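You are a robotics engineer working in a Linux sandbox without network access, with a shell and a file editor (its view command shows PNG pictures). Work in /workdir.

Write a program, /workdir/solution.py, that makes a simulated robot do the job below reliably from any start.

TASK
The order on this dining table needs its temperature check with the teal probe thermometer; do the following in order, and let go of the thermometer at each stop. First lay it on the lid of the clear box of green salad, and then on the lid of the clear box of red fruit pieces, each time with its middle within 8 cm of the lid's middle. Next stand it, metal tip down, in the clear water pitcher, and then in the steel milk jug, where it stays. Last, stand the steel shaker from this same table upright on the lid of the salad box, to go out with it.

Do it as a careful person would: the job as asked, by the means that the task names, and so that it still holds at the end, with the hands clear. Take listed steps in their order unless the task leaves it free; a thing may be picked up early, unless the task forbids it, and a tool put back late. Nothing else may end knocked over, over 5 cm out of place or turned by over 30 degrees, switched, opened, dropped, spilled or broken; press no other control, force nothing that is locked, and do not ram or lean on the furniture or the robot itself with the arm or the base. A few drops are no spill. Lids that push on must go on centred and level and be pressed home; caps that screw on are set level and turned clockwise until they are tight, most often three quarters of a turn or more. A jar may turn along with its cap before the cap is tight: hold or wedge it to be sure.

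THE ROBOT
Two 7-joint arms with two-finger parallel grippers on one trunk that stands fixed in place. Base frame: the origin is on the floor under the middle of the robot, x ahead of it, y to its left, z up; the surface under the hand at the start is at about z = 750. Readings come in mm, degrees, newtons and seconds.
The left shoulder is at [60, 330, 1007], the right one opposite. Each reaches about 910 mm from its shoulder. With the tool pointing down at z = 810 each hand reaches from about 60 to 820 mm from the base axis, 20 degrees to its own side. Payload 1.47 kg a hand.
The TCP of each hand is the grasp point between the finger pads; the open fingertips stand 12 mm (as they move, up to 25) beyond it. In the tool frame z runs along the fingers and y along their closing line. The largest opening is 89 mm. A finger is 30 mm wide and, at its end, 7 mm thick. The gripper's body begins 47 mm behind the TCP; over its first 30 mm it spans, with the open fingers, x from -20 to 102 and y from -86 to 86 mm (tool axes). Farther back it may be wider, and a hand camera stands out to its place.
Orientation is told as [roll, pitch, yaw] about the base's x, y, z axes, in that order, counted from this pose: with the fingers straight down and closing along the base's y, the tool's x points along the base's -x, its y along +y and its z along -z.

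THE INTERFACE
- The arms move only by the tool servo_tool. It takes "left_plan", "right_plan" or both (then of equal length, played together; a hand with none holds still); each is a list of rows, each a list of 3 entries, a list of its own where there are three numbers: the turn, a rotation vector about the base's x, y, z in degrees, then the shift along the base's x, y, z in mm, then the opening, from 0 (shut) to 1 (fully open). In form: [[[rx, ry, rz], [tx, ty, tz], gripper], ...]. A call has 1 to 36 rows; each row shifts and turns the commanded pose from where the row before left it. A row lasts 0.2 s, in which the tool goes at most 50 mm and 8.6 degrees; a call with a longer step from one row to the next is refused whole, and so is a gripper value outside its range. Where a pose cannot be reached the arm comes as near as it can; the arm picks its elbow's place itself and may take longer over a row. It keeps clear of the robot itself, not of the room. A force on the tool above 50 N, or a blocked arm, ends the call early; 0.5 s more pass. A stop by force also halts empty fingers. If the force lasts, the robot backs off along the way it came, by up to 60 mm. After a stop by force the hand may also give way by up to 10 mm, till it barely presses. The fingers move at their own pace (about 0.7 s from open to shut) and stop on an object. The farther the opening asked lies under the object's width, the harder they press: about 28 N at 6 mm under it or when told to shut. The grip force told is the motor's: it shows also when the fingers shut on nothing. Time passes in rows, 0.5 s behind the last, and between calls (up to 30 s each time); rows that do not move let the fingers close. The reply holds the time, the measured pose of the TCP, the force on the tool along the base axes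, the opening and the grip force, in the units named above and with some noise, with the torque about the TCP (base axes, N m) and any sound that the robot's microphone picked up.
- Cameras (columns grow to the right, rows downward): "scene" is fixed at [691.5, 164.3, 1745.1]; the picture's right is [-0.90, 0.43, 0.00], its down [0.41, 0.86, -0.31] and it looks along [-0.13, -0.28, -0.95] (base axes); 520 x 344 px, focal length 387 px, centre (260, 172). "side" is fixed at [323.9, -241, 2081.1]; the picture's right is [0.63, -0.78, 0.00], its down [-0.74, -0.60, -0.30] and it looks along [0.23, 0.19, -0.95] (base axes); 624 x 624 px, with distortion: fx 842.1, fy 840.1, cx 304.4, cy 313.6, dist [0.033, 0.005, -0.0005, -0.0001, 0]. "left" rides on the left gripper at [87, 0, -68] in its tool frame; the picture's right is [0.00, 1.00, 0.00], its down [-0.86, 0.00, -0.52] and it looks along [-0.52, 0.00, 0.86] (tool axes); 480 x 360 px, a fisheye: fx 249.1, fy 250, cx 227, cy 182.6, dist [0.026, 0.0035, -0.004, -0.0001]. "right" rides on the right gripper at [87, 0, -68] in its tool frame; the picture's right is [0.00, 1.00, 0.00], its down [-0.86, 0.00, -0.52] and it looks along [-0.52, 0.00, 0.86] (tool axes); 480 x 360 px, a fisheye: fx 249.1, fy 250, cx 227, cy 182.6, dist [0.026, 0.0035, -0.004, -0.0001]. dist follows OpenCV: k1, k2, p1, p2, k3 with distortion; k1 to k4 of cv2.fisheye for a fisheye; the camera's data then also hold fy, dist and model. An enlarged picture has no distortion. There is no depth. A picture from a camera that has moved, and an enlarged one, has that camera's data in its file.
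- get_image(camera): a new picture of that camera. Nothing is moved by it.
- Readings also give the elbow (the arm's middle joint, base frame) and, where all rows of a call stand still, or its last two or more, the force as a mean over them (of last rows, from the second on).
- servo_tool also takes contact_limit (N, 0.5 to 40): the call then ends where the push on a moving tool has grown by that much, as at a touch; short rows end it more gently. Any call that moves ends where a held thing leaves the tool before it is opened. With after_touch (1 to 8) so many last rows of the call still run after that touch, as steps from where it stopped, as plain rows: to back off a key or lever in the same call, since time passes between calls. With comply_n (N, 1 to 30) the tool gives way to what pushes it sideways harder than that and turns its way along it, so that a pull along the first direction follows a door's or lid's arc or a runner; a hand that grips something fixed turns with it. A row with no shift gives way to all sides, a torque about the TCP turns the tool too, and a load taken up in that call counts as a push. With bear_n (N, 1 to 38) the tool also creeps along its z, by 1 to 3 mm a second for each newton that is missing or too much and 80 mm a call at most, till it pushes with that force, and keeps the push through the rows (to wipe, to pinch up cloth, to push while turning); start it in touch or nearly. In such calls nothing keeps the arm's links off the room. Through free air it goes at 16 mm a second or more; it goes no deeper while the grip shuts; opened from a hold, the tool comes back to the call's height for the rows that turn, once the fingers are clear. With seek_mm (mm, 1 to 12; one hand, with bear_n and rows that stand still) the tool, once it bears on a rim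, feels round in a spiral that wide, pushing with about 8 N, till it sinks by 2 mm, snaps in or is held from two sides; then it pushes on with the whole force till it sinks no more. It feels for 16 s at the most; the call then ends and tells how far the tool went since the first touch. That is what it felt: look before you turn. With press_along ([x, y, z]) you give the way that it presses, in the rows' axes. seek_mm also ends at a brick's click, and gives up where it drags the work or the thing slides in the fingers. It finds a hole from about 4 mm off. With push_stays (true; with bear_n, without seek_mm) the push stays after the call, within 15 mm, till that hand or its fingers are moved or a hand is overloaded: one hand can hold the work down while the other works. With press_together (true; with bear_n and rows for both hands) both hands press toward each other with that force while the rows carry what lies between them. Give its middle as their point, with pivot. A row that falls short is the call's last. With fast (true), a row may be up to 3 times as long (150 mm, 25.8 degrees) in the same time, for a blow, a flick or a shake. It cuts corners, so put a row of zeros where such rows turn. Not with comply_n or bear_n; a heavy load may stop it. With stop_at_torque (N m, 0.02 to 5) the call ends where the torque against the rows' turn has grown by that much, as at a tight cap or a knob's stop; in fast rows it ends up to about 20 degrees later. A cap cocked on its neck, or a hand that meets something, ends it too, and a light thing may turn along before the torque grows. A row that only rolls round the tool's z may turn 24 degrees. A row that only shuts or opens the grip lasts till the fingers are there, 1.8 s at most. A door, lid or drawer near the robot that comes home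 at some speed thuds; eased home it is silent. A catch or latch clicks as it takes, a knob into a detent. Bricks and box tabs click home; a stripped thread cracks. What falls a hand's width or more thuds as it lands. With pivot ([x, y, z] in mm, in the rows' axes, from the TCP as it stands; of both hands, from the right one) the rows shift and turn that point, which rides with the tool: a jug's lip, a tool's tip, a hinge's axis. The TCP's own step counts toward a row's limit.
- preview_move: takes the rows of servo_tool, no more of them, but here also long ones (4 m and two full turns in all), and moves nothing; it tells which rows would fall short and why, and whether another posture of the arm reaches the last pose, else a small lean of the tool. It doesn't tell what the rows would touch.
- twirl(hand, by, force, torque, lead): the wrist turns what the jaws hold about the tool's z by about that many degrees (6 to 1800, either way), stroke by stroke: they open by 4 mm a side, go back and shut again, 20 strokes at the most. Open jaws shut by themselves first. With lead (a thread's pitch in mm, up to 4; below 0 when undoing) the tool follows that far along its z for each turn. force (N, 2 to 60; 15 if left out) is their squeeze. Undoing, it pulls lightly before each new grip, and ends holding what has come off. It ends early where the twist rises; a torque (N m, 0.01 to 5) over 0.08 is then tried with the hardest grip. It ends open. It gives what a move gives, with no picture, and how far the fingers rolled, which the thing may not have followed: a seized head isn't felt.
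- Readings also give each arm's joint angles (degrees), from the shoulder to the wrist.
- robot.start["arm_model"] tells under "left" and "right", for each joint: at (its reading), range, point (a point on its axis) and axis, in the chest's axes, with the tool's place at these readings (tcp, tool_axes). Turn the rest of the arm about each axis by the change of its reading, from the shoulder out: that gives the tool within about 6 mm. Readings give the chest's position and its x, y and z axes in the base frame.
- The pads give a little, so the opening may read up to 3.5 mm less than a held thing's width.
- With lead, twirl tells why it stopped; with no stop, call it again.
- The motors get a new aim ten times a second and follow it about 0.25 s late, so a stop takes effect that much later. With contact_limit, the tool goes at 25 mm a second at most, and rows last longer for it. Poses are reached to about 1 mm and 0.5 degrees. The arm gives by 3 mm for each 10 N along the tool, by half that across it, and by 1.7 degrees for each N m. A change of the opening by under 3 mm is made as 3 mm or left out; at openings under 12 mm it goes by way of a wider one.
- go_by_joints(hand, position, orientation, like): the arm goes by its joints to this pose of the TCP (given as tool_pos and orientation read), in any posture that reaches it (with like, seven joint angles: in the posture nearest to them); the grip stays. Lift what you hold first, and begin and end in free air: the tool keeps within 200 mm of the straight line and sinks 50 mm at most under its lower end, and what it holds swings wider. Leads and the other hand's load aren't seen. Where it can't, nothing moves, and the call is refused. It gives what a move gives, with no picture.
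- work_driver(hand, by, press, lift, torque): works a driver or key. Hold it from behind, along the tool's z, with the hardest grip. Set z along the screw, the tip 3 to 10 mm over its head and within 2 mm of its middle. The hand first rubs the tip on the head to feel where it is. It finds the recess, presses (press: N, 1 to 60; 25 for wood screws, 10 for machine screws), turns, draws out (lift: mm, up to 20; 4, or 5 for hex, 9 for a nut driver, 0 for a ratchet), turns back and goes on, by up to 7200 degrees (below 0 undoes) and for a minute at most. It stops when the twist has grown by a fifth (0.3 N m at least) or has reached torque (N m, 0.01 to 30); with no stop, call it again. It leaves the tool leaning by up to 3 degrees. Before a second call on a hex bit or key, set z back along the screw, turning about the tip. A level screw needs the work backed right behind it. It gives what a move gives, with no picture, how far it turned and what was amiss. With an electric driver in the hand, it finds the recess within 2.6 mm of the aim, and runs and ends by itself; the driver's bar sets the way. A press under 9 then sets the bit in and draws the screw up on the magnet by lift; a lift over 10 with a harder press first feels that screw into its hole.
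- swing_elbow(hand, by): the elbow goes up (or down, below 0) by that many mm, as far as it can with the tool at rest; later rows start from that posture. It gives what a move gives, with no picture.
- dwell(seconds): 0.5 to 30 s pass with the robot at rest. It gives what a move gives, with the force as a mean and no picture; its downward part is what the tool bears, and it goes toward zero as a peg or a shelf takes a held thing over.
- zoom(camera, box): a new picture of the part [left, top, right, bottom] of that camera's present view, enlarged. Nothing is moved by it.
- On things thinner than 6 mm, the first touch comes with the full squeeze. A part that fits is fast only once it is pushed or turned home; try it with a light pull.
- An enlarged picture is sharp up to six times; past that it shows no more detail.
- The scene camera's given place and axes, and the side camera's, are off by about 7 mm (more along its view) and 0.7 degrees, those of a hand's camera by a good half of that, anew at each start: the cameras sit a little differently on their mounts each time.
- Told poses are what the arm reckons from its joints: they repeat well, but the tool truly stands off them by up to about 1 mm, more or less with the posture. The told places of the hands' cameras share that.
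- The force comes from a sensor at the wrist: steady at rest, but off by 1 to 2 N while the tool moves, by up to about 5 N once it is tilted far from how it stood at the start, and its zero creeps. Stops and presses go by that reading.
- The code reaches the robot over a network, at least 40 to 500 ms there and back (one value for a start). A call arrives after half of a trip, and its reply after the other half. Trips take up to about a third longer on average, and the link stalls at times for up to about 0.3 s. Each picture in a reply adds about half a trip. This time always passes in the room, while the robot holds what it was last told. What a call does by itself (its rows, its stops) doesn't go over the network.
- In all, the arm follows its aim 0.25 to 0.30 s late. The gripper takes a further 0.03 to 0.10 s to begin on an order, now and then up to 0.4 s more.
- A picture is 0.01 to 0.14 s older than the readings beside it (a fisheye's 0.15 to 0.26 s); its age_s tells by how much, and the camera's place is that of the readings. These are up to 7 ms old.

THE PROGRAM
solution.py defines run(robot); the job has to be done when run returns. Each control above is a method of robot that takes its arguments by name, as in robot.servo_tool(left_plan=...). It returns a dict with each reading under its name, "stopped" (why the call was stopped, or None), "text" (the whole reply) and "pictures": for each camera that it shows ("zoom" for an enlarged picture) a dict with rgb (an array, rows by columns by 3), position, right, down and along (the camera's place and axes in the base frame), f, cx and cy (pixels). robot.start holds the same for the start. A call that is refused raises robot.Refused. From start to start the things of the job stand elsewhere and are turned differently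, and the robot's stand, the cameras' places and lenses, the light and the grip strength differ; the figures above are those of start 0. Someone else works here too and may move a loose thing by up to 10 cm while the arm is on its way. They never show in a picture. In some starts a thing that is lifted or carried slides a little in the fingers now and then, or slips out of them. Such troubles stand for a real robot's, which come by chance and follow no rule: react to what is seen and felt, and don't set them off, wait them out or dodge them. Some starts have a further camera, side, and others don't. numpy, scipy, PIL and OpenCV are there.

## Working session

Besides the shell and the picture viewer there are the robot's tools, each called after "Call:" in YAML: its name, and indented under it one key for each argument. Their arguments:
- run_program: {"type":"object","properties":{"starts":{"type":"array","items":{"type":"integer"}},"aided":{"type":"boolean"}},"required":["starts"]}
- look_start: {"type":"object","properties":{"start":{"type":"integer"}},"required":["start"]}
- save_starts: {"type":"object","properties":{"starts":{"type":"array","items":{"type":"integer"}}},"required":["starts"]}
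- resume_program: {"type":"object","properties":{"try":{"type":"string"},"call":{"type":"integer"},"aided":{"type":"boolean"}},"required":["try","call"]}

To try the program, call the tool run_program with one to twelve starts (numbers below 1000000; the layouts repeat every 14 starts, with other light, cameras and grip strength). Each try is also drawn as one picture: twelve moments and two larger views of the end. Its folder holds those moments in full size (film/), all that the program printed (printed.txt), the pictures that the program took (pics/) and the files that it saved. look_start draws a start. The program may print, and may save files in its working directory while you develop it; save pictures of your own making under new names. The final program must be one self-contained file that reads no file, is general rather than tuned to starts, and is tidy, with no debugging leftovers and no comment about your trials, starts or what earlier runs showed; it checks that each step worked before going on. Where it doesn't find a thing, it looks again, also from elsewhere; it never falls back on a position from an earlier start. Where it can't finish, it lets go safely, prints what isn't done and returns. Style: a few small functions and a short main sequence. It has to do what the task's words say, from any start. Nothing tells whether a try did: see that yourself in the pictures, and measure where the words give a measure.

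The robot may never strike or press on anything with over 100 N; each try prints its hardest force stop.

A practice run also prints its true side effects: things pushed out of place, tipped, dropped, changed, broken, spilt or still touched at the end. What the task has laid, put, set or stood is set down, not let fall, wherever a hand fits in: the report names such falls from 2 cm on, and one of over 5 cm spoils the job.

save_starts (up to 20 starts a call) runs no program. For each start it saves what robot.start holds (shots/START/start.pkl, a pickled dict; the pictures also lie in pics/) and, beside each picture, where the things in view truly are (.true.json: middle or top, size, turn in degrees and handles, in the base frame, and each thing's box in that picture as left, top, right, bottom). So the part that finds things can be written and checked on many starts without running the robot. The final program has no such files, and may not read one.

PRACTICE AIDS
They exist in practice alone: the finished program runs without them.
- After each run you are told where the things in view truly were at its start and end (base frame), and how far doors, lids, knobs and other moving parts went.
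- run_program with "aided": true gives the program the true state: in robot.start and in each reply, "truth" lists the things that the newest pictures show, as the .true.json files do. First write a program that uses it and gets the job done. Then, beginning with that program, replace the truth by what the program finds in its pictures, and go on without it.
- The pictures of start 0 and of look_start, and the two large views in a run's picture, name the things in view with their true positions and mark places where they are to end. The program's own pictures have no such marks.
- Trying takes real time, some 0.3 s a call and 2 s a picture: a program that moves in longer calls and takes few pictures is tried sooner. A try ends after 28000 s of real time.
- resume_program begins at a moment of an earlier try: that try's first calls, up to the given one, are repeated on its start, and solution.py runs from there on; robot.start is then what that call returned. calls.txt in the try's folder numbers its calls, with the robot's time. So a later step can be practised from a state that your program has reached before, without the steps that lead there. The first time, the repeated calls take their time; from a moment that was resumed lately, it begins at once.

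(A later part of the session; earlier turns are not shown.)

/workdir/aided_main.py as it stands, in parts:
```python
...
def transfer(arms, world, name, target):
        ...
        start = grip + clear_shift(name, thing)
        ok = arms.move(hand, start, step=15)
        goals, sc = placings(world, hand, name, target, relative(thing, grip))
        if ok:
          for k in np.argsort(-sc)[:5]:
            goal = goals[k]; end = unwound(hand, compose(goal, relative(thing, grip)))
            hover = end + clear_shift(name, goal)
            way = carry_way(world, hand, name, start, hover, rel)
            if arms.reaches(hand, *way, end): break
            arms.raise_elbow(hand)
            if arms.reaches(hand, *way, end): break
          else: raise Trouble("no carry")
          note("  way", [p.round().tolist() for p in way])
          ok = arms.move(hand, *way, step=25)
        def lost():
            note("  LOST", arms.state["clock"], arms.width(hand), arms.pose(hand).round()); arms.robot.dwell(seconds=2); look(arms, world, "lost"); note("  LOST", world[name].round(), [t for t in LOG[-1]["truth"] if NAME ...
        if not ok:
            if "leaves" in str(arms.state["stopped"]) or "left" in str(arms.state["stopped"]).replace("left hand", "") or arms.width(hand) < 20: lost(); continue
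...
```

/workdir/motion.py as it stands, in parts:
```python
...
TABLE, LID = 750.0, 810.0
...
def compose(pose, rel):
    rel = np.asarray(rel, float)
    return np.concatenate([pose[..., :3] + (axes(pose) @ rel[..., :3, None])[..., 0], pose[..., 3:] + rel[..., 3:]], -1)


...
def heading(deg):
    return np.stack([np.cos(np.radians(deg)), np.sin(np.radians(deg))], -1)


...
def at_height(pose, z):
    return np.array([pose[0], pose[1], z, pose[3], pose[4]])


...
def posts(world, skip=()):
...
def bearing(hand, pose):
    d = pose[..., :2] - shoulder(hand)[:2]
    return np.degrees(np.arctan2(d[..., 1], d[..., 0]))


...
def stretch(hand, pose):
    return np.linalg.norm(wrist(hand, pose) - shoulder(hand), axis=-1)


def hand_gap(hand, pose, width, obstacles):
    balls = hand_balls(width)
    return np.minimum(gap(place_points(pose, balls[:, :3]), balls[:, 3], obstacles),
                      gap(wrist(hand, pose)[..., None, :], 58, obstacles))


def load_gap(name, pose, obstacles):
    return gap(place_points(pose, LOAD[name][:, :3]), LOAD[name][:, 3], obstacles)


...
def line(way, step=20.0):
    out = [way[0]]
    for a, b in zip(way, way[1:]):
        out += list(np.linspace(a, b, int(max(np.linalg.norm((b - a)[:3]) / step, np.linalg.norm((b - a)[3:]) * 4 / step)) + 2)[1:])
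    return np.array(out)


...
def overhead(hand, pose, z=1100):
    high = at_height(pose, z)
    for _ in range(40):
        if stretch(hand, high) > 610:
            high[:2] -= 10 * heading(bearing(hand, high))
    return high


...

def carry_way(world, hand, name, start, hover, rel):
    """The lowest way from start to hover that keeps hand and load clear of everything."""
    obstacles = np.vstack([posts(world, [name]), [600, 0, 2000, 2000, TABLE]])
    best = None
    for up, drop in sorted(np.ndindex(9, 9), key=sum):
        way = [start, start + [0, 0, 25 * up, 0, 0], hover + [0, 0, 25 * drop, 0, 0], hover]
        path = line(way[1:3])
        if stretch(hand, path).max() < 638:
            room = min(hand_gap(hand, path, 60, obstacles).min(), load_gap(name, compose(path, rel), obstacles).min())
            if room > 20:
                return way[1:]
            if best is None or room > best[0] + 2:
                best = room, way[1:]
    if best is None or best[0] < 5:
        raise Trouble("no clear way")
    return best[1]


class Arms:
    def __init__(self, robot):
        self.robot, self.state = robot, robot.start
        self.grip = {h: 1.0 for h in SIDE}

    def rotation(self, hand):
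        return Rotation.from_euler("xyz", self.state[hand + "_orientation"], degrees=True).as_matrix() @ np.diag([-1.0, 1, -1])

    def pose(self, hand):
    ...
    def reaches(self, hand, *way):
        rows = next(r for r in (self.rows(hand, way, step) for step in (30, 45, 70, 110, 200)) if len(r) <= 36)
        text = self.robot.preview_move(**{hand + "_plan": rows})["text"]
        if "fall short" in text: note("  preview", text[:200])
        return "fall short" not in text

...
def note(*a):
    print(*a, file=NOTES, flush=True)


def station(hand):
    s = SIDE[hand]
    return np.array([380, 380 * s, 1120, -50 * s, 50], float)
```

```bash
cd /workdir; python3 - <<'E'
s=open('motion.py').read()
a=s.index('def carry_way('); b=s.index('class Arms')
new='''def carry_way(world, hand, name, start, hover, rel):
    """The lowest way from start to hover that keeps hand and load clear of everything, or None."""
    obstacles = np.vstack([posts(world, [name]), [600, 0, 2000, 2000, TABLE + 1]])
    for up, drop in sorted(np.ndindex(9, 9), key=sum):
        way = [start, overhead(hand, start, start[2] + 25 * up), overhead(hand, hover, hover[2] + 25 * drop), hover]
        path = line(way, 12)
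        room = np.minimum(hand_gap(hand, path, 60, obstacles), load_gap(name, compose(path, rel), obstacles))
        need = np.min([room[k] - 3 + 0.2 * np.linalg.norm(path[:, :2] - path[k, :2], axis=1) for k in (0, -1)], 0)
        if stretch(hand, path).max() < 638 and np.all(room > np.minimum(need, 25)):
            return way[1:]


'''
s=s[:a]+new+s[b:]
s=s.replace('''    high = at_height(pose, z)
    for _ in range(40):
        if stretch(hand, high) > 610:
            high[:2] -= 10 * heading(bearing(hand, high))
    return high''','''    """The pose raised to z, and drawn in as far as the arm's length asks."""
    options = at_height(pose, z) - np.outer(np.arange(0, 400, 10), [*heading(bearing(hand, pose)), 0, 0, 0])
    return options[np.argmax(stretch(hand, options) <= max(615, stretch(hand, pose) + 0.1))]''')
open('motion.py','w').write(s)
m=open('aided_main.py').read()
m=m.replace("            if arms.reaches(hand, *way, end): break\n            arms.raise","            if way is None: note('  no way'); continue\n            if arms.reaches(hand, *way, end): break\n            arms.raise")
open('aided_main.py','w').write(m)
E
python3 testplan.py; cat motion.py aided_main.py > solution.py
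```

```text
0 jug [ 808.10404686 -157.47279204 -142.81529355]
    salad r 7 73 room 31 [ 476 -127  781   76   40] [833   4 841  10  40] 876 886 1.0s
    fruit l 9 108 room 31 [832   4 841  10  45] [592  43 841 -80  45] 885 885 0.2s
    water r 16 113 room 49 [609 -57 842 100  35] [ 556 -272  965  -40  -27] 886 1196 1.2s
    milk  r 10 142 room 28 [ 540 -258  960  -40   28] [ 749 -157  963    0   26] 1141 1170 0.1s
    salad l 48 81 room 116 [489 229 860  45  50] [867  11 920 -20  50] 905 990 0.6s
1 jug [649.99094964  77.93032521 -86.02750406]
    salad l 50 94 room 84 [ 371 -190  781    4   25] [801  58 841 -50  25] 826 1036 0.9s
    fruit l 23 129 room 34 [810  47 842 -50  30] [384  50 842  10  30] 961 986 0.3s
    water r 16 122 room 149 [318  38 841  10  45] [ 505 -270  967  -40  -17] 885 1198 1.5s
    milk  r 13 144 room 29 [ 491 -259  960  -40   18] [606  41 964  40  16] 1142 1171 0.1s
    salad l 101 116 room 82 [439 229 861  60  40] [809  47 921 -20  40] 930 1165 0.7s
2 jug [752.82094888 148.38802921 -29.7448813 ]
    salad r 320 137 room 49 [458 -48 780  -6  15] [578  72 840  40  15] 850 910 1.1s
    fruit l 235 169 room 43 [594  85 840  40  10] [385  95 840 -80  10] 884 884 1.1s
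    water r 20 124 room 60 [392  56 840 100  50] [ 499 -176  968  -30  -12] 885 1199 1.4s
    milk  l 11 150 room 29 [ 485 -168  960  -30   18] [695 148 964   0  16] 1142 1171 0.1s
    salad r 171 135 room 105 [440 329 861  60  30] [571  66 921  40  30] 905 990 0.5s
5 jug [ 827.27089669 -119.46191924  167.12499844]
    salad l 37 96 room 15 [ 472 -211  782    0   35] [478 -26 842 -10  35] 826 911 0.3s
    fruit l 283 174 room 95 [540 -37 840 -10  10] [363  77 840 -80  10] 884 884 1.3s
    water r 16 126 room 58 [370  38 840 100  50] [ 504 -270  968  -40  -12] 935 1174 1.5s
    milk  r 10 147 room 28 [ 490 -258  960  -40   28] [ 769 -130  963   10   26] 1141 1170 0.1s
    salad r 226 139 room 83 [440 230 861  60  10] [512 -32 921  30  10] 930 990 0.6s
7 jug [592.77697038 -54.47422286 -79.62415508]
    salad l 145 104 room 15 [461 -51 782 -85  30] [630 124 842 -20  30] 976 961 0.7s
    fruit l 124 174 room 61 [689 103 839 -20   5] [355  83 839 -80   5] 883 983 0.7s
    water r 20 125 room 72 [362  45 840 100  50] [ 454 -220  968  -40  -12] 935 1199 1.4s
    milk  l 17 146 room 29 [ 441 -209  960  -40   18] [543 -26 964 -30  16] 1142 1171 0.1s
    salad r 181 135 room 95 [390 279 861  60  30] [660 112 921  40  30] 905 990 0.5s
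11 jug [831.37881065 -91.56685769 -57.40741853]
    salad l 237 133 room 40 [455 -76 781   1  20] [742  61 841 -20  20] 825 910 1.1s
    fruit l 108 176 room 89 [714  71 840 -20  15] [381  79 840  10  15] 885 885 0.6s
    water r 16 126 room 121 [326  69 840  10  50] [ 504 -270  968  -40  -12] 885 1199 1.4s
    milk  r 10 140 room 28 [ 490 -258  960  -40   28] [ 775 -112  963   20   26] 1141 1170 0.1s
    salad l 159 133 room 65 [440 231 861 -75  20] [725  67 921 -20  20] 905 990 0.6s
/workdir/motion.py:116: RuntimeWarning: invalid value encountered in divide
  return flange - 76 * out / np.linalg.norm(out, axis=-1, keepdims=True)
```

```bash
cd /workdir; sed -i 's/np.array(\[380, 380 \* s, 1120, -50 \* s, 50\], float)/np.array([350, 450 * s, 1120, -50 * s, 45], float)/; s/np.linalg.norm(out, axis=-1, keepdims=True)$/(np.linalg.norm(out, axis=-1, keepdims=True) + 1e-6)/' motion.py; cat motion.py aided_main.py > solution.py
```

```text
(no output)
```

Call:
run_program:
  starts: [0,1,2,3,4,5,6,7]
  aided: true

```text
start 0: the program ran to its end; ended at 228 s after 144 calls; force stops 0; side effects: none; picture: runs/008_start0/film.png
truly, at the start (base frame, mm): probe thermometer middle [474.0, -134.0, 760.0], turned 77.0 degrees; salad box middle [868.0, 10.0, 780.0], turned 90.0 degrees; fruit box middle [598.0, 7.0, 780.0], turned -86.0 degrees; oregano shaker middle [490.0, 230.0, 815.0], turned 0.0 degrees; water pitcher middle [590.0, -329.0, 830.0], turned 0.0 degrees
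truly, at the end (base frame, mm): probe thermometer middle [800.0, -157.0, 859.0], turned 179.0 degrees; salad box middle [868.0, 11.0, 780.0], turned 89.0 degrees; fruit box middle [598.0, 7.0, 780.0], turned -86.0 degrees; water pitcher top [590.0, -300.0, 754.0], turned -100.0 degrees; oregano shaker middle [869.0, 11.0, 875.0], turned -65.0 degrees; milk jug middle [785.0, -175.0, 825.0], turned -53.0 degrees; water pitcher middle [590.0, -329.0, 830.0], turned 0.0 degrees

start 1: the program ran to its end; ended at 212 s after 139 calls; force stops 0; side effects: none; picture: runs/008_start1/film.png
truly, at the start (base frame, mm): probe thermometer middle [428.0, -186.0, 760.0], turned -176.0 degrees; salad box middle [810.0, 47.0, 780.0], turned -125.0 degrees; fruit box middle [384.0, 50.0, 780.0], turned 0.0 degrees; oregano shaker middle [440.0, 230.0, 815.0], turned 0.0 degrees; water pitcher middle [540.0, -329.0, 830.0], turned 0.0 degrees; milk jug middle [652.0, 49.0, 825.0], turned 4.0 degrees
truly, at the end (base frame, mm): probe thermometer middle [644.0, 72.0, 859.0], turned -141.0 degrees; salad box middle [810.0, 47.0, 780.0], turned -125.0 degrees; fruit box middle [384.0, 50.0, 780.0], turned 0.0 degrees; water pitcher top [540.0, -300.0, 754.0], turned -100.0 degrees; oregano shaker middle [810.0, 47.0, 875.0], turned -80.0 degrees; milk jug middle [652.0, 49.0, 825.0], turned 4.0 degrees; water pitcher middle [540.0, -329.0, 830.0], turned 0.0 degrees

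start 2: the program ran to its end; ended at 243 s after 146 calls; force stops 0; side effects: none; picture: runs/008_start2/film.png
truly, at the start (base frame, mm): probe thermometer middle [408.0, -43.0, 760.0], turned -6.0 degrees; salad box middle [572.0, 67.0, 780.0], turned 68.0 degrees; fruit box middle [380.0, 123.0, 780.0], turned -56.0 degrees; water pitcher top [540.0, -200.0, 754.0], turned -100.0 degrees; oregano shaker middle [440.0, 330.0, 815.0], turned 0.0 degrees; water pitcher middle [540.0, -229.0, 830.0], turned 0.0 degrees
truly, at the end (base frame, mm): probe thermometer middle [745.0, 150.0, 859.0], turned -179.0 degrees; salad box middle [572.0, 67.0, 780.0], turned 68.0 degrees; fruit box middle [380.0, 123.0, 780.0], turned -56.0 degrees; water pitcher top [540.0, -200.0, 754.0], turned -100.0 degrees; oregano shaker middle [572.0, 68.0, 875.0], turned -20.0 degrees; water pitcher middle [540.0, -229.0, 830.0], turned 0.0 degrees; milk jug middle [778.0, 134.0, 825.0], turned 60.0 degrees

start 3: the program ran to its end; ended at 198 s after 139 calls; force stops 0; side effects: none; picture: runs/008_start3/film.png
truly, at the start (base frame, mm): probe thermometer middle [315.0, -222.0, 760.0], turned 95.0 degrees; salad box middle [748.0, 107.0, 780.0], turned 48.0 degrees; fruit box middle [417.0, 84.0, 780.0], turned 115.0 degrees; water pitcher top [490.0, -250.0, 754.0], turned -100.0 degrees; oregano shaker middle [390.0, 280.0, 815.0], turned 0.0 degrees; water pitcher middle [490.0, -279.0, 830.0], turned 0.0 degrees; milk jug middle [657.0, -163.0, 825.0], turned -1.0 degrees
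truly, at the end (base frame, mm): probe thermometer middle [652.0, -128.0, 859.0], turned 141.0 degrees; salad box middle [748.0, 107.0, 780.0], turned 48.0 degrees; fruit box middle [417.0, 84.0, 780.0], turned 115.0 degrees; water pitcher top [490.0, -250.0, 754.0], turned -100.0 degrees; oregano shaker middle [747.0, 108.0, 875.0], turned -109.0 degrees; milk jug middle [657.0, -163.0, 825.0], turned -1.0 degrees; water pitcher middle [490.0, -279.0, 830.0], turned 0.0 degrees

start 4: the program ran to its end; ended at 207 s after 148 calls; force stops 0; side effects: none; picture: runs/008_start4/film.png
truly, at the start (base frame, mm): probe thermometer middle [378.0, -152.0, 760.0], turned -111.0 degrees; salad box middle [676.0, 75.0, 780.0], turned -155.0 degrees; fruit box middle [534.0, 20.0, 780.0], turned 88.0 degrees; water pitcher top [540.0, -300.0, 754.0], turned -100.0 degrees; oregano shaker middle [440.0, 230.0, 815.0], turned 0.0 degrees; water pitcher middle [540.0, -329.0, 830.0], turned 0.0 degrees
truly, at the end (base frame, mm): probe thermometer middle [715.0, -159.0, 859.0], turned -180.0 degrees; salad box middle [676.0, 75.0, 780.0], turned -155.0 degrees; fruit box middle [534.0, 20.0, 780.0], turned 88.0 degrees; water pitcher top [540.0, -300.0, 754.0], turned -100.0 degrees; oregano shaker middle [676.0, 74.0, 875.0], turned -13.0 degrees; milk jug middle [750.0, -171.0, 825.0], turned 65.0 degrees; water pitcher middle [540.0, -329.0, 830.0], turned 0.0 degrees

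start 5: the program ran to its end; ended at 248 s after 156 calls; force stops 0; side effects: none; picture: runs/008_start5/film.png
truly, at the start (base frame, mm): probe thermometer middle [464.0, -211.0, 760.0], turned 0.0 degrees; salad box middle [512.0, -32.0, 780.0], turned -122.0 degrees; fruit box middle [358.0, 105.0, 780.0], turned 178.0 degrees; water pitcher top [540.0, -300.0, 754.0], turned -100.0 degrees; oregano shaker middle [440.0, 230.0, 815.0], turned 0.0 degrees; water pitcher middle [540.0, -329.0, 830.0], turned 0.0 degrees
truly, at the end (base frame, mm): probe thermometer middle [819.0, -121.0, 859.0], turned -170.0 degrees; salad box middle [512.0, -32.0, 780.0], turned -122.0 degrees; fruit box middle [358.0, 105.0, 780.0], turned 178.0 degrees; water pitcher top [540.0, -300.0, 754.0], turned -100.0 degrees; milk jug top [827.0, -119.0, 754.0], turned 137.0 degrees; oregano shaker middle [513.0, -32.0, 875.0], turned -45.0 degrees; water pitcher middle [540.0, -329.0, 830.0], turned 0.0 degrees; milk jug middle [799.0, -113.0, 825.0], turned -103.0 degrees

start 6: the program ran to its end; ended at 199 s after 137 calls; force stops 0; side effects: none; picture: runs/008_start6/film.png
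truly, at the start (base frame, mm): probe thermometer middle [410.0, -175.0, 760.0], turned 92.0 degrees; salad box middle [687.0, 56.0, 780.0], turned 117.0 degrees; fruit box middle [375.0, 42.0, 780.0], turned -139.0 degrees; water pitcher top [540.0, -300.0, 754.0], turned -100.0 degrees; oregano shaker middle [440.0, 230.0, 815.0], turned 0.0 degrees; water pitcher middle [540.0, -329.0, 830.0], turned 0.0 degrees; milk jug middle [730.0, -216.0, 825.0], turned -6.0 degrees
truly, at the end (base frame, mm): probe thermometer middle [724.0, -186.0, 859.0], turned 170.0 degrees; salad box middle [687.0, 56.0, 780.0], turned 117.0 degrees; fruit box middle [375.0, 42.0, 780.0], turned -139.0 degrees; water pitcher top [540.0, -300.0, 754.0], turned -100.0 degrees; milk jug top [733.0, -187.0, 754.0], turned -126.0 degrees; oregano shaker middle [686.0, 56.0, 875.0], turned -30.0 degrees; milk jug middle [730.0, -216.0, 825.0], turned -6.0 degrees; water pitcher middle [540.0, -329.0, 830.0], turned 0.0 degrees

start 7: the program ran to its end; ended at 244 s after 144 calls; force stops 0; side effects: none; picture: runs/008_start7/film.png
truly, at the start (base frame, mm): probe thermometer middle [460.0, -42.0, 760.0], turned -85.0 degrees; salad box middle [661.0, 113.0, 780.0], turned 103.0 degrees; fruit box middle [350.0, 112.0, 780.0], turned -102.0 degrees; oregano shaker middle [390.0, 280.0, 815.0], turned 0.0 degrees; water pitcher middle [490.0, -279.0, 830.0], turned 0.0 degrees; milk jug middle [598.0, -83.0, 825.0], turned 11.0 degrees
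truly, at the end (base frame, mm): probe thermometer middle [585.0, -51.0, 859.0], turned 149.0 degrees; salad box middle [661.0, 113.0, 780.0], turned 103.0 degrees; fruit box middle [350.0, 112.0, 780.0], turned -102.0 degrees; water pitcher top [490.0, -250.0, 754.0], turned -100.0 degrees; oregano shaker middle [661.0, 113.0, 875.0], turned -20.0 degrees; milk jug middle [598.0, -83.0, 825.0], turned 11.0 degrees; water pitcher middle [490.0, -279.0, 830.0], turned 0.0 degrees
```

```bash
cd /workdir; for s in 0 1 2 3 4 5 6 7; do echo == $s; grep -v "^{\|  way\|  width\|  down\|changed by as much" runs/008_start$s/notes.txt | sed 's/\. / /g; s/  */ /g'| cut -c1-200; done
```

```text
== 0
thermometer -> salad box right score 73 room 31 grip [ 476 -127 781 76 40.] t 29.4
 carried width 32.0 slide [ 3.1 1.4 0.2 -0.8 0 ] [46.7, 73.8, -53.6, 47.4, 53.7, 36.7, -1.7]
 result [ 887 14 820 -172 90.] goal [888 13 820 10 -90.]
thermometer -> fruit box left score 113 room 34 grip [831 6 841 8 45.] t 72.0
 carried width 32.0 slide [ 0.2 -0.9 0.5 0.2 0 ] [-31.9, 35.2, 57.7, 116.0, 27.2, 24.3, -88.3]
 result [601 -13 820 100 90.] goal [601 -13 820 -80 -90.]
thermometer -> water pitcher right score 113 room 49 grip [609 -56 842 100 35.] t 113.3
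 carried width 32.0 slide [ 2.5 -0.4 -0.1 1.4 -0 ] [0.9, 19.9, -1.1, 61.9, 19.7, 118.0, 46.1]
 result [ 556 -273 911 -40 30.] goal [ 558 -273 916 -40 28.]
thermometer -> milk jug right score 137 room 24 grip [ 537 -257 954 -40 30.] t 155.2
 carried width 32.0 slide [ 0.9 -0.2 -0.7 -0 -0.1] [4.8, 21.6, 17.0, 69.8, -16.1, 65.0, 23.0]
 result [ 771 -156 914 -2 28.] goal [ 771 -157 919 0 26.]
shaker -> salad box left score 81 room 116 grip [489 229 860 45 50.] t 198.4
 carried width 62.6 slide [-0.8 0.3 0.3 0.3 -0.2] [-145.1, -64.0, 151.0, 46.7, 39.6, 24.7, -16.1]
 result [869 11 919 0 0.] goal [868 11 919 -20 0.]
== 1
thermometer -> salad box left score 94 room 84 grip [ 371 -190 781 4 25.] t 31.1
 carried width 32.0 slide [-0.4 -0.4 2.9 -0.4 2.3] [-148.7, -65.4, 141.3, 43.5, 55.1, 62.3, -51.3]
 result [797 62 820 -50 90.] goal [797 62 820 -50 90.]
thermometer -> fruit box left score 129 room 34 grip [809 47 842 -50 30.] t 61.9
 carried width 32.0 slide [-1.4 0.8 4.3 0.5 5.3] [-31.1, -51.5, 83.5, 145.7, 45.9, 34.8, 28.3]
 result [364 46 820 10 90.] goal [364 47 820 10 90.]
thermometer -> water pitcher right score 121 room 150 grip [317 37 841 10 45.] t 102.7
 carried width 32.0 slide [-1.1 -0.5 4.1 -0.5 -3.9] [24.7, 0.8, -20.6, 85.2, 12.5, 105.7, 46.3]
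 result [ 507 -273 912 -40 29.] goal [ 508 -273 916 -40 28.]
thermometer -> milk jug right score 141 room 26 grip [ 490 -258 956 -40 19.] t 141.6
 carried width 32.0 slide [-0.7 -0.1 1.1 -1.6 0.3] [27.7, 17.9, 7.0, 69.8, -0.4, 76.2, -5.8]
 result [622 54 914 40 28.] goal [621 54 919 40 26.]
shaker -> salad box left score 116 room 82 grip [439 229 861 60 40.] t 183.2
 carried width 63.2 slide [ 0.1 -0.6 -0.2 -0.1 -0 ] [-132.1, -52.7, 135.7, 67.9, 52.6, 34.7, -25.5]
 result [810 47 919 0 0.] goal [810 47 919 -20 0.]
== 2
thermometer -> salad box right score 137 room 49 grip [458 -48 780 -6 15.] t 32.1
 carried width 32.0 slide [-1.3 1.2 -0.2 -0.7 -0.3] [25.0, 30.9, 15.0, 94.5, -10.4, 40.5, 3.6]
 result [ 588 80 820 -140 90.] goal [587 80 820 40 -90.]
thermometer -> fruit box left score 169 room 43 grip [594 86 840 40 10.] t 75.3
 carried width 32.0 slide [ 0.6 -0.5 0.3 0 -0.1] [147.8, 23.9, -116.4, 143.1, 40.2, 48.3, -76.6]
 result [383 103 820 99 90.] goal [383 103 820 -80 -90.]
thermometer -> water pitcher right score 124 room 62 grip [391 56 840 99 50.] t 119.2
 carried width 32.0 slide [ 1.7 0.8 1.3 -1.3 0 ] [20.8, 1.2, -2.4, 84.2, 8.6, 102.1, 49.7]
 result [ 502 -178 912 -32 30.] goal [ 504 -179 916 -30 28.]
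thermometer -> milk jug left score 146 room 26 grip [ 482 -166 956 -32 20.] t 167.7
 carried width 32.0 slide [ 2 1.3 -0.2 2.2 -1.8] [33.0, 19.8, -19.3, 68.0, 2.3, 77.2, 15.3]
 result [716 149 914 2 28.] goal [715 148 919 -0 26.]
shaker -> salad box right score 135 room 105 grip [440 329 861 60 30.] t 213.3
 carried width 63.2 slide [-0.4 0.3 -0.6 -0.2 0.1] [40.1, 16.2, -2.6, 108.8, 4.9, 25.2, -6.4]
 result [572 68 919 0 0.] goal [572 67 919 40 0.]
== 3
thermometer -> salad box left score 139 room 88 grip [ 309 -167 780 -84 15.] t 28.6
 carried width 32.0 slide [-1.8 -1.1 1.5 -0.2 0.7] [30.2, 42.8, -18.0, 75.6, 16.8, 48.7, -11.0]
 result [730 113 820 -20 90.] goal [729 114 820 -20 90.]
thermometer -> fruit box left score 177 room 135 grip [737 111 840 -20 15.] t 58.2
 carried width 32.0 slide [-0.2 -0.1 -0.6 0.3 -0.1] [61.6, -9.7, -23.3, 144.6, -23.5, 34.4, 56.3]
 result [398 83 820 1 90.] goal [397 84 820 -0 90.]
thermometer -> water pitcher right score 122 room 114 grip [349 82 840 1 50.] t 93.8
 carried width 32.0 slide [ 0.4 0.6 0.5 -1.2 -0.5] [16.2, -10.2, -1.4, 97.2, 9.2, 99.7, 55.9]
 result [ 457 -222 911 -41 29.] goal [ 458 -223 916 -40 28.]
thermometer -> milk jug left score 143 room 26 grip [ 440 -207 956 -41 19.] t 137.2
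 carried width 32.0 slide [ 0.4 -2 0.9 3 -0.1] [43.6, 29.8, -10.8, 52.3, 6.4, 82.1, -5.0]
 result [ 629 -110 914 -37 28.] goal [ 629 -110 919 -40 26.]
shaker -> salad box left score 124 room 119 grip [390 279 861 90 20.] t 172.0
 carried width 63.5 slide [-5.9 -2.7 0.5 -0 0.2] [-124.1, -60.7, 104.5, 67.6, 67.4, 71.8, -29.2]
 result [747 108 919 0 0.] goal [748 107 919 -20 0.]
== 4
thermometer -> salad box left score 136 room 79 grip [ 359 -199 780 -112 15.] t 30.2
 carried width 31.8 slide [-0.2 0.8 1 0.1 -0 ] [3.8, 36.1, 24.0, 88.0, -20.8, 44.7, 14.7]
 result [695 69 820 160 90.] goal [695 68 820 -20 -90.]
thermometer -> fruit box left score 174 room 70 grip [683 73 840 -20 15.] t 59.8
 carried width 31.8 slide [-0.3 0.2 -0.2 0.1 -0.7] [-14.3, 26.5, 49.4, 110.9, -12.6, 42.0, -41.0]
 result [538 0 820 100 90.] goal [537 0 820 -80 -90.]
thermometer -> water pitcher right score 118 room 42 grip [546 -44 841 100 40.] t 95.1
 carried width 31.8 slide [-0.9 1.2 2.9 0.2 -2.3] [-9.1, 4.7, 12.4, 81.0, 14.5, 109.9, 46.2]
 result [ 507 -272 911 -41 29.] goal [ 508 -273 916 -40 28.]
thermometer -> milk jug right score 140 room 26 grip [ 490 -257 956 -41 19.] t 133.6
 carried width 31.8 slide [-3.6 0.4 4.6 0.4 -4.4] [18.5, 12.0, 0.4, 77.3, -5.5, 75.7, 19.9]
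 result [ 686 -159 915 0 27.] goal [ 686 -159 919 0 26.]
shaker -> salad box left score 137 room 117 grip [440 230 861 -15 10.] t 172.7
 thing moved [440 230 859 0 0.] [421 182 859 0 0.]
shaker -> salad box left score 136 room 92 grip [421 182 861 -15 10.] t 181.7
 carried width 62.9 slide [-0.9 0.2 1 -0.3 -0.1] [21.2, 31.9, 1.9, 76.1, -1.7, 62.0, 3.7]
 result [676 74 919 0 0.] goal [676 75 919 -20 0.]
== 5
thermometer -> salad box left score 96 room 15 grip [ 472 -211 782 -0 35.] t 31.4
 carried width 31.9 slide [ 0.4 -0.1 -0.9 -0.2 0.2] [119.1, 34.5, -72.5, 132.0, 37.2, 12.7, 12.9]
 result [532 -36 820 170 90.] goal [532 -35 820 -10 -90.]
thermometer -> fruit box left score 174 room 95 grip [540 -38 840 -10 10.] t 72.1
 carried width 31.9 slide [ 0.3 -0 1.2 0.2 -0.7] [70.7, -14.2, -33.7, 146.7, -2.1, 37.9, -40.9]
 result [361 86 820 100 90.] goal [361 85 820 -80 -90.]
thermometer -> water pitcher right score 126 room 57 grip [370 38 840 100 50.] t 113.3
 carried width 31.9 slide [-0 -0.8 -0.5 -1.6 -0.3] [6.3, -2.2, 0.5, 88.2, 8.7, 101.8, 47.6]
 result [ 507 -273 912 -40 29.] goal [ 508 -273 916 -40 28.]
thermometer -> milk jug right score 144 room 24 grip [ 488 -257 955 -40 29.] t 157.6
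 carried width 31.9 slide [ 0.6 -1 -0.2 1.1 0.5] [15.6, 27.0, 2.2, 61.3, -4.3, 65.4, 8.0]
 result [ 790 -126 914 9 28.] goal [ 790 -126 919 10 26.]
shaker -> salad box right score 139 room 83 grip [440 230 861 60 10.] t 199.2
 thing moved late [440 230 859 0 0.] [357 205 859 0 0.]
shaker -> salad box right score 139 room 42 grip [357 205 861 75 10.] t 218.6
 carried width 63.6 slide [-0.2 -1.4 0.6 0.2 0.2] [45.0, 6.8, -11.8, 111.9, 0.9, 51.6, 3.1]
 result [513 -32 919 0 0.] goal [512 -32 919 30 0.]
== 6
thermometer -> salad box left score 138 room 42 grip [ 408 -120 780 -88 15.] t 30.2
 carried width 31.9 slide [ 0.2 -0.5 1.6 0.1 -0.2] [2.6, 36.3, 27.1, 88.8, -23.9, 44.8, 18.2]
 result [667 63 820 -20 90.] goal [668 63 820 -20 90.]
thermometer -> fruit box left score 176 room 153 grip [674 61 840 -20 15.] t 59.4
 carried width 31.9 slide [ 1.1 0.4 -0.1 0.2 -0.5] [9.4, -11.8, 37.8, 145.2, -6.0, 34.1, 51.8]
 result [356 42 820 0 90.] goal [355 42 820 0 90.]
thermometer -> water pitcher right score 125 room 151 grip [307 42 840 0 50.] t 97.5
 carried width 31.9 slide [ 0.1 -0.2 -0.7 2.3 -0.5] [18.1, -2.1, -11.0, 88.1, 8.4, 102.1, 47.8]
 result [ 507 -271 912 -39 30.] goal [ 508 -273 916 -40 28.]
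thermometer -> milk jug right score 143 room 26 grip [ 489 -257 956 -39 20.] t 135.9
 carried width 31.9 slide [ 0.7 -0.2 0.3 -2.1 -1.3] [19.7, 14.2, -1.5, 74.2, -7.7, 77.3, 29.0]
 result [ 695 -181 914 -9 28.] goal [ 696 -181 919 -10 26.]
shaker -> salad box right score 135 room 98 grip [440 229 861 60 30.] t 172.2
 carried width 63.1 slide [ 0.7 0.9 -0.5 0.2 -0.3] [43.8, 34.0, -15.4, 83.3, 12.1, 33.8, -4.9]
 result [686 56 919 0 0.] goal [687 56 919 30 0.]
== 7
thermometer -> salad box left score 104 room 15 grip [461 -51 782 -85 30.] t 31.6
 carried width 31.9 slide [-1.6 0.2 0.4 -0.8 -0.2] [157.6, -23.3, -138.7, 119.7, -45.1, 16.2, 33.1]
 result [681 106 820 159 90.] goal [680 106 820 -20 -90.]
thermometer -> fruit box left score 174 room 62 grip [690 102 839 -21 5.] t 72.7
 carried width 31.9 slide [-0.1 0.2 0.8 0.3 0.1] [25.4, -11.9, 13.1, 144.9, 8.8, 43.4, -47.9]
 result [354 92 820 100 90.] goal [353 92 820 -80 -90.]
thermometer -> water pitcher right score 125 room 72 grip [363 45 840 100 50.] t 115.3
 carried width 31.9 slide [-0.8 -0.7 -0.5 0.3 -0.5] [6.6, -10.8, 6.7, 97.6, 10.9, 99.8, 54.3]
 result [ 457 -223 912 -40 29.] goal [ 458 -223 916 -40 28.]
thermometer -> milk jug left score 143 room 26 grip [ 440 -208 956 -40 19.] t 167.7
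 carried width 31.9 slide [-0.3 -0.6 -1.7 -1.5 0.6] [49.4, 4.1, -12.4, 88.0, -1.3, 71.7, 7.3]
 result [560 -36 914 -31 28.] goal [560 -36 919 -30 26.]
shaker -> salad box right score 135 room 95 grip [390 279 861 60 30.] t 212.7
 carried width 63.1 slide [-0.7 0.1 -0.6 0.4 -0.3] [33.9, 35.5, 3.0, 79.6, 0.2, 34.7, -3.8]
 result [661 113 919 0 0.] goal [661 113 919 40 0.]
```

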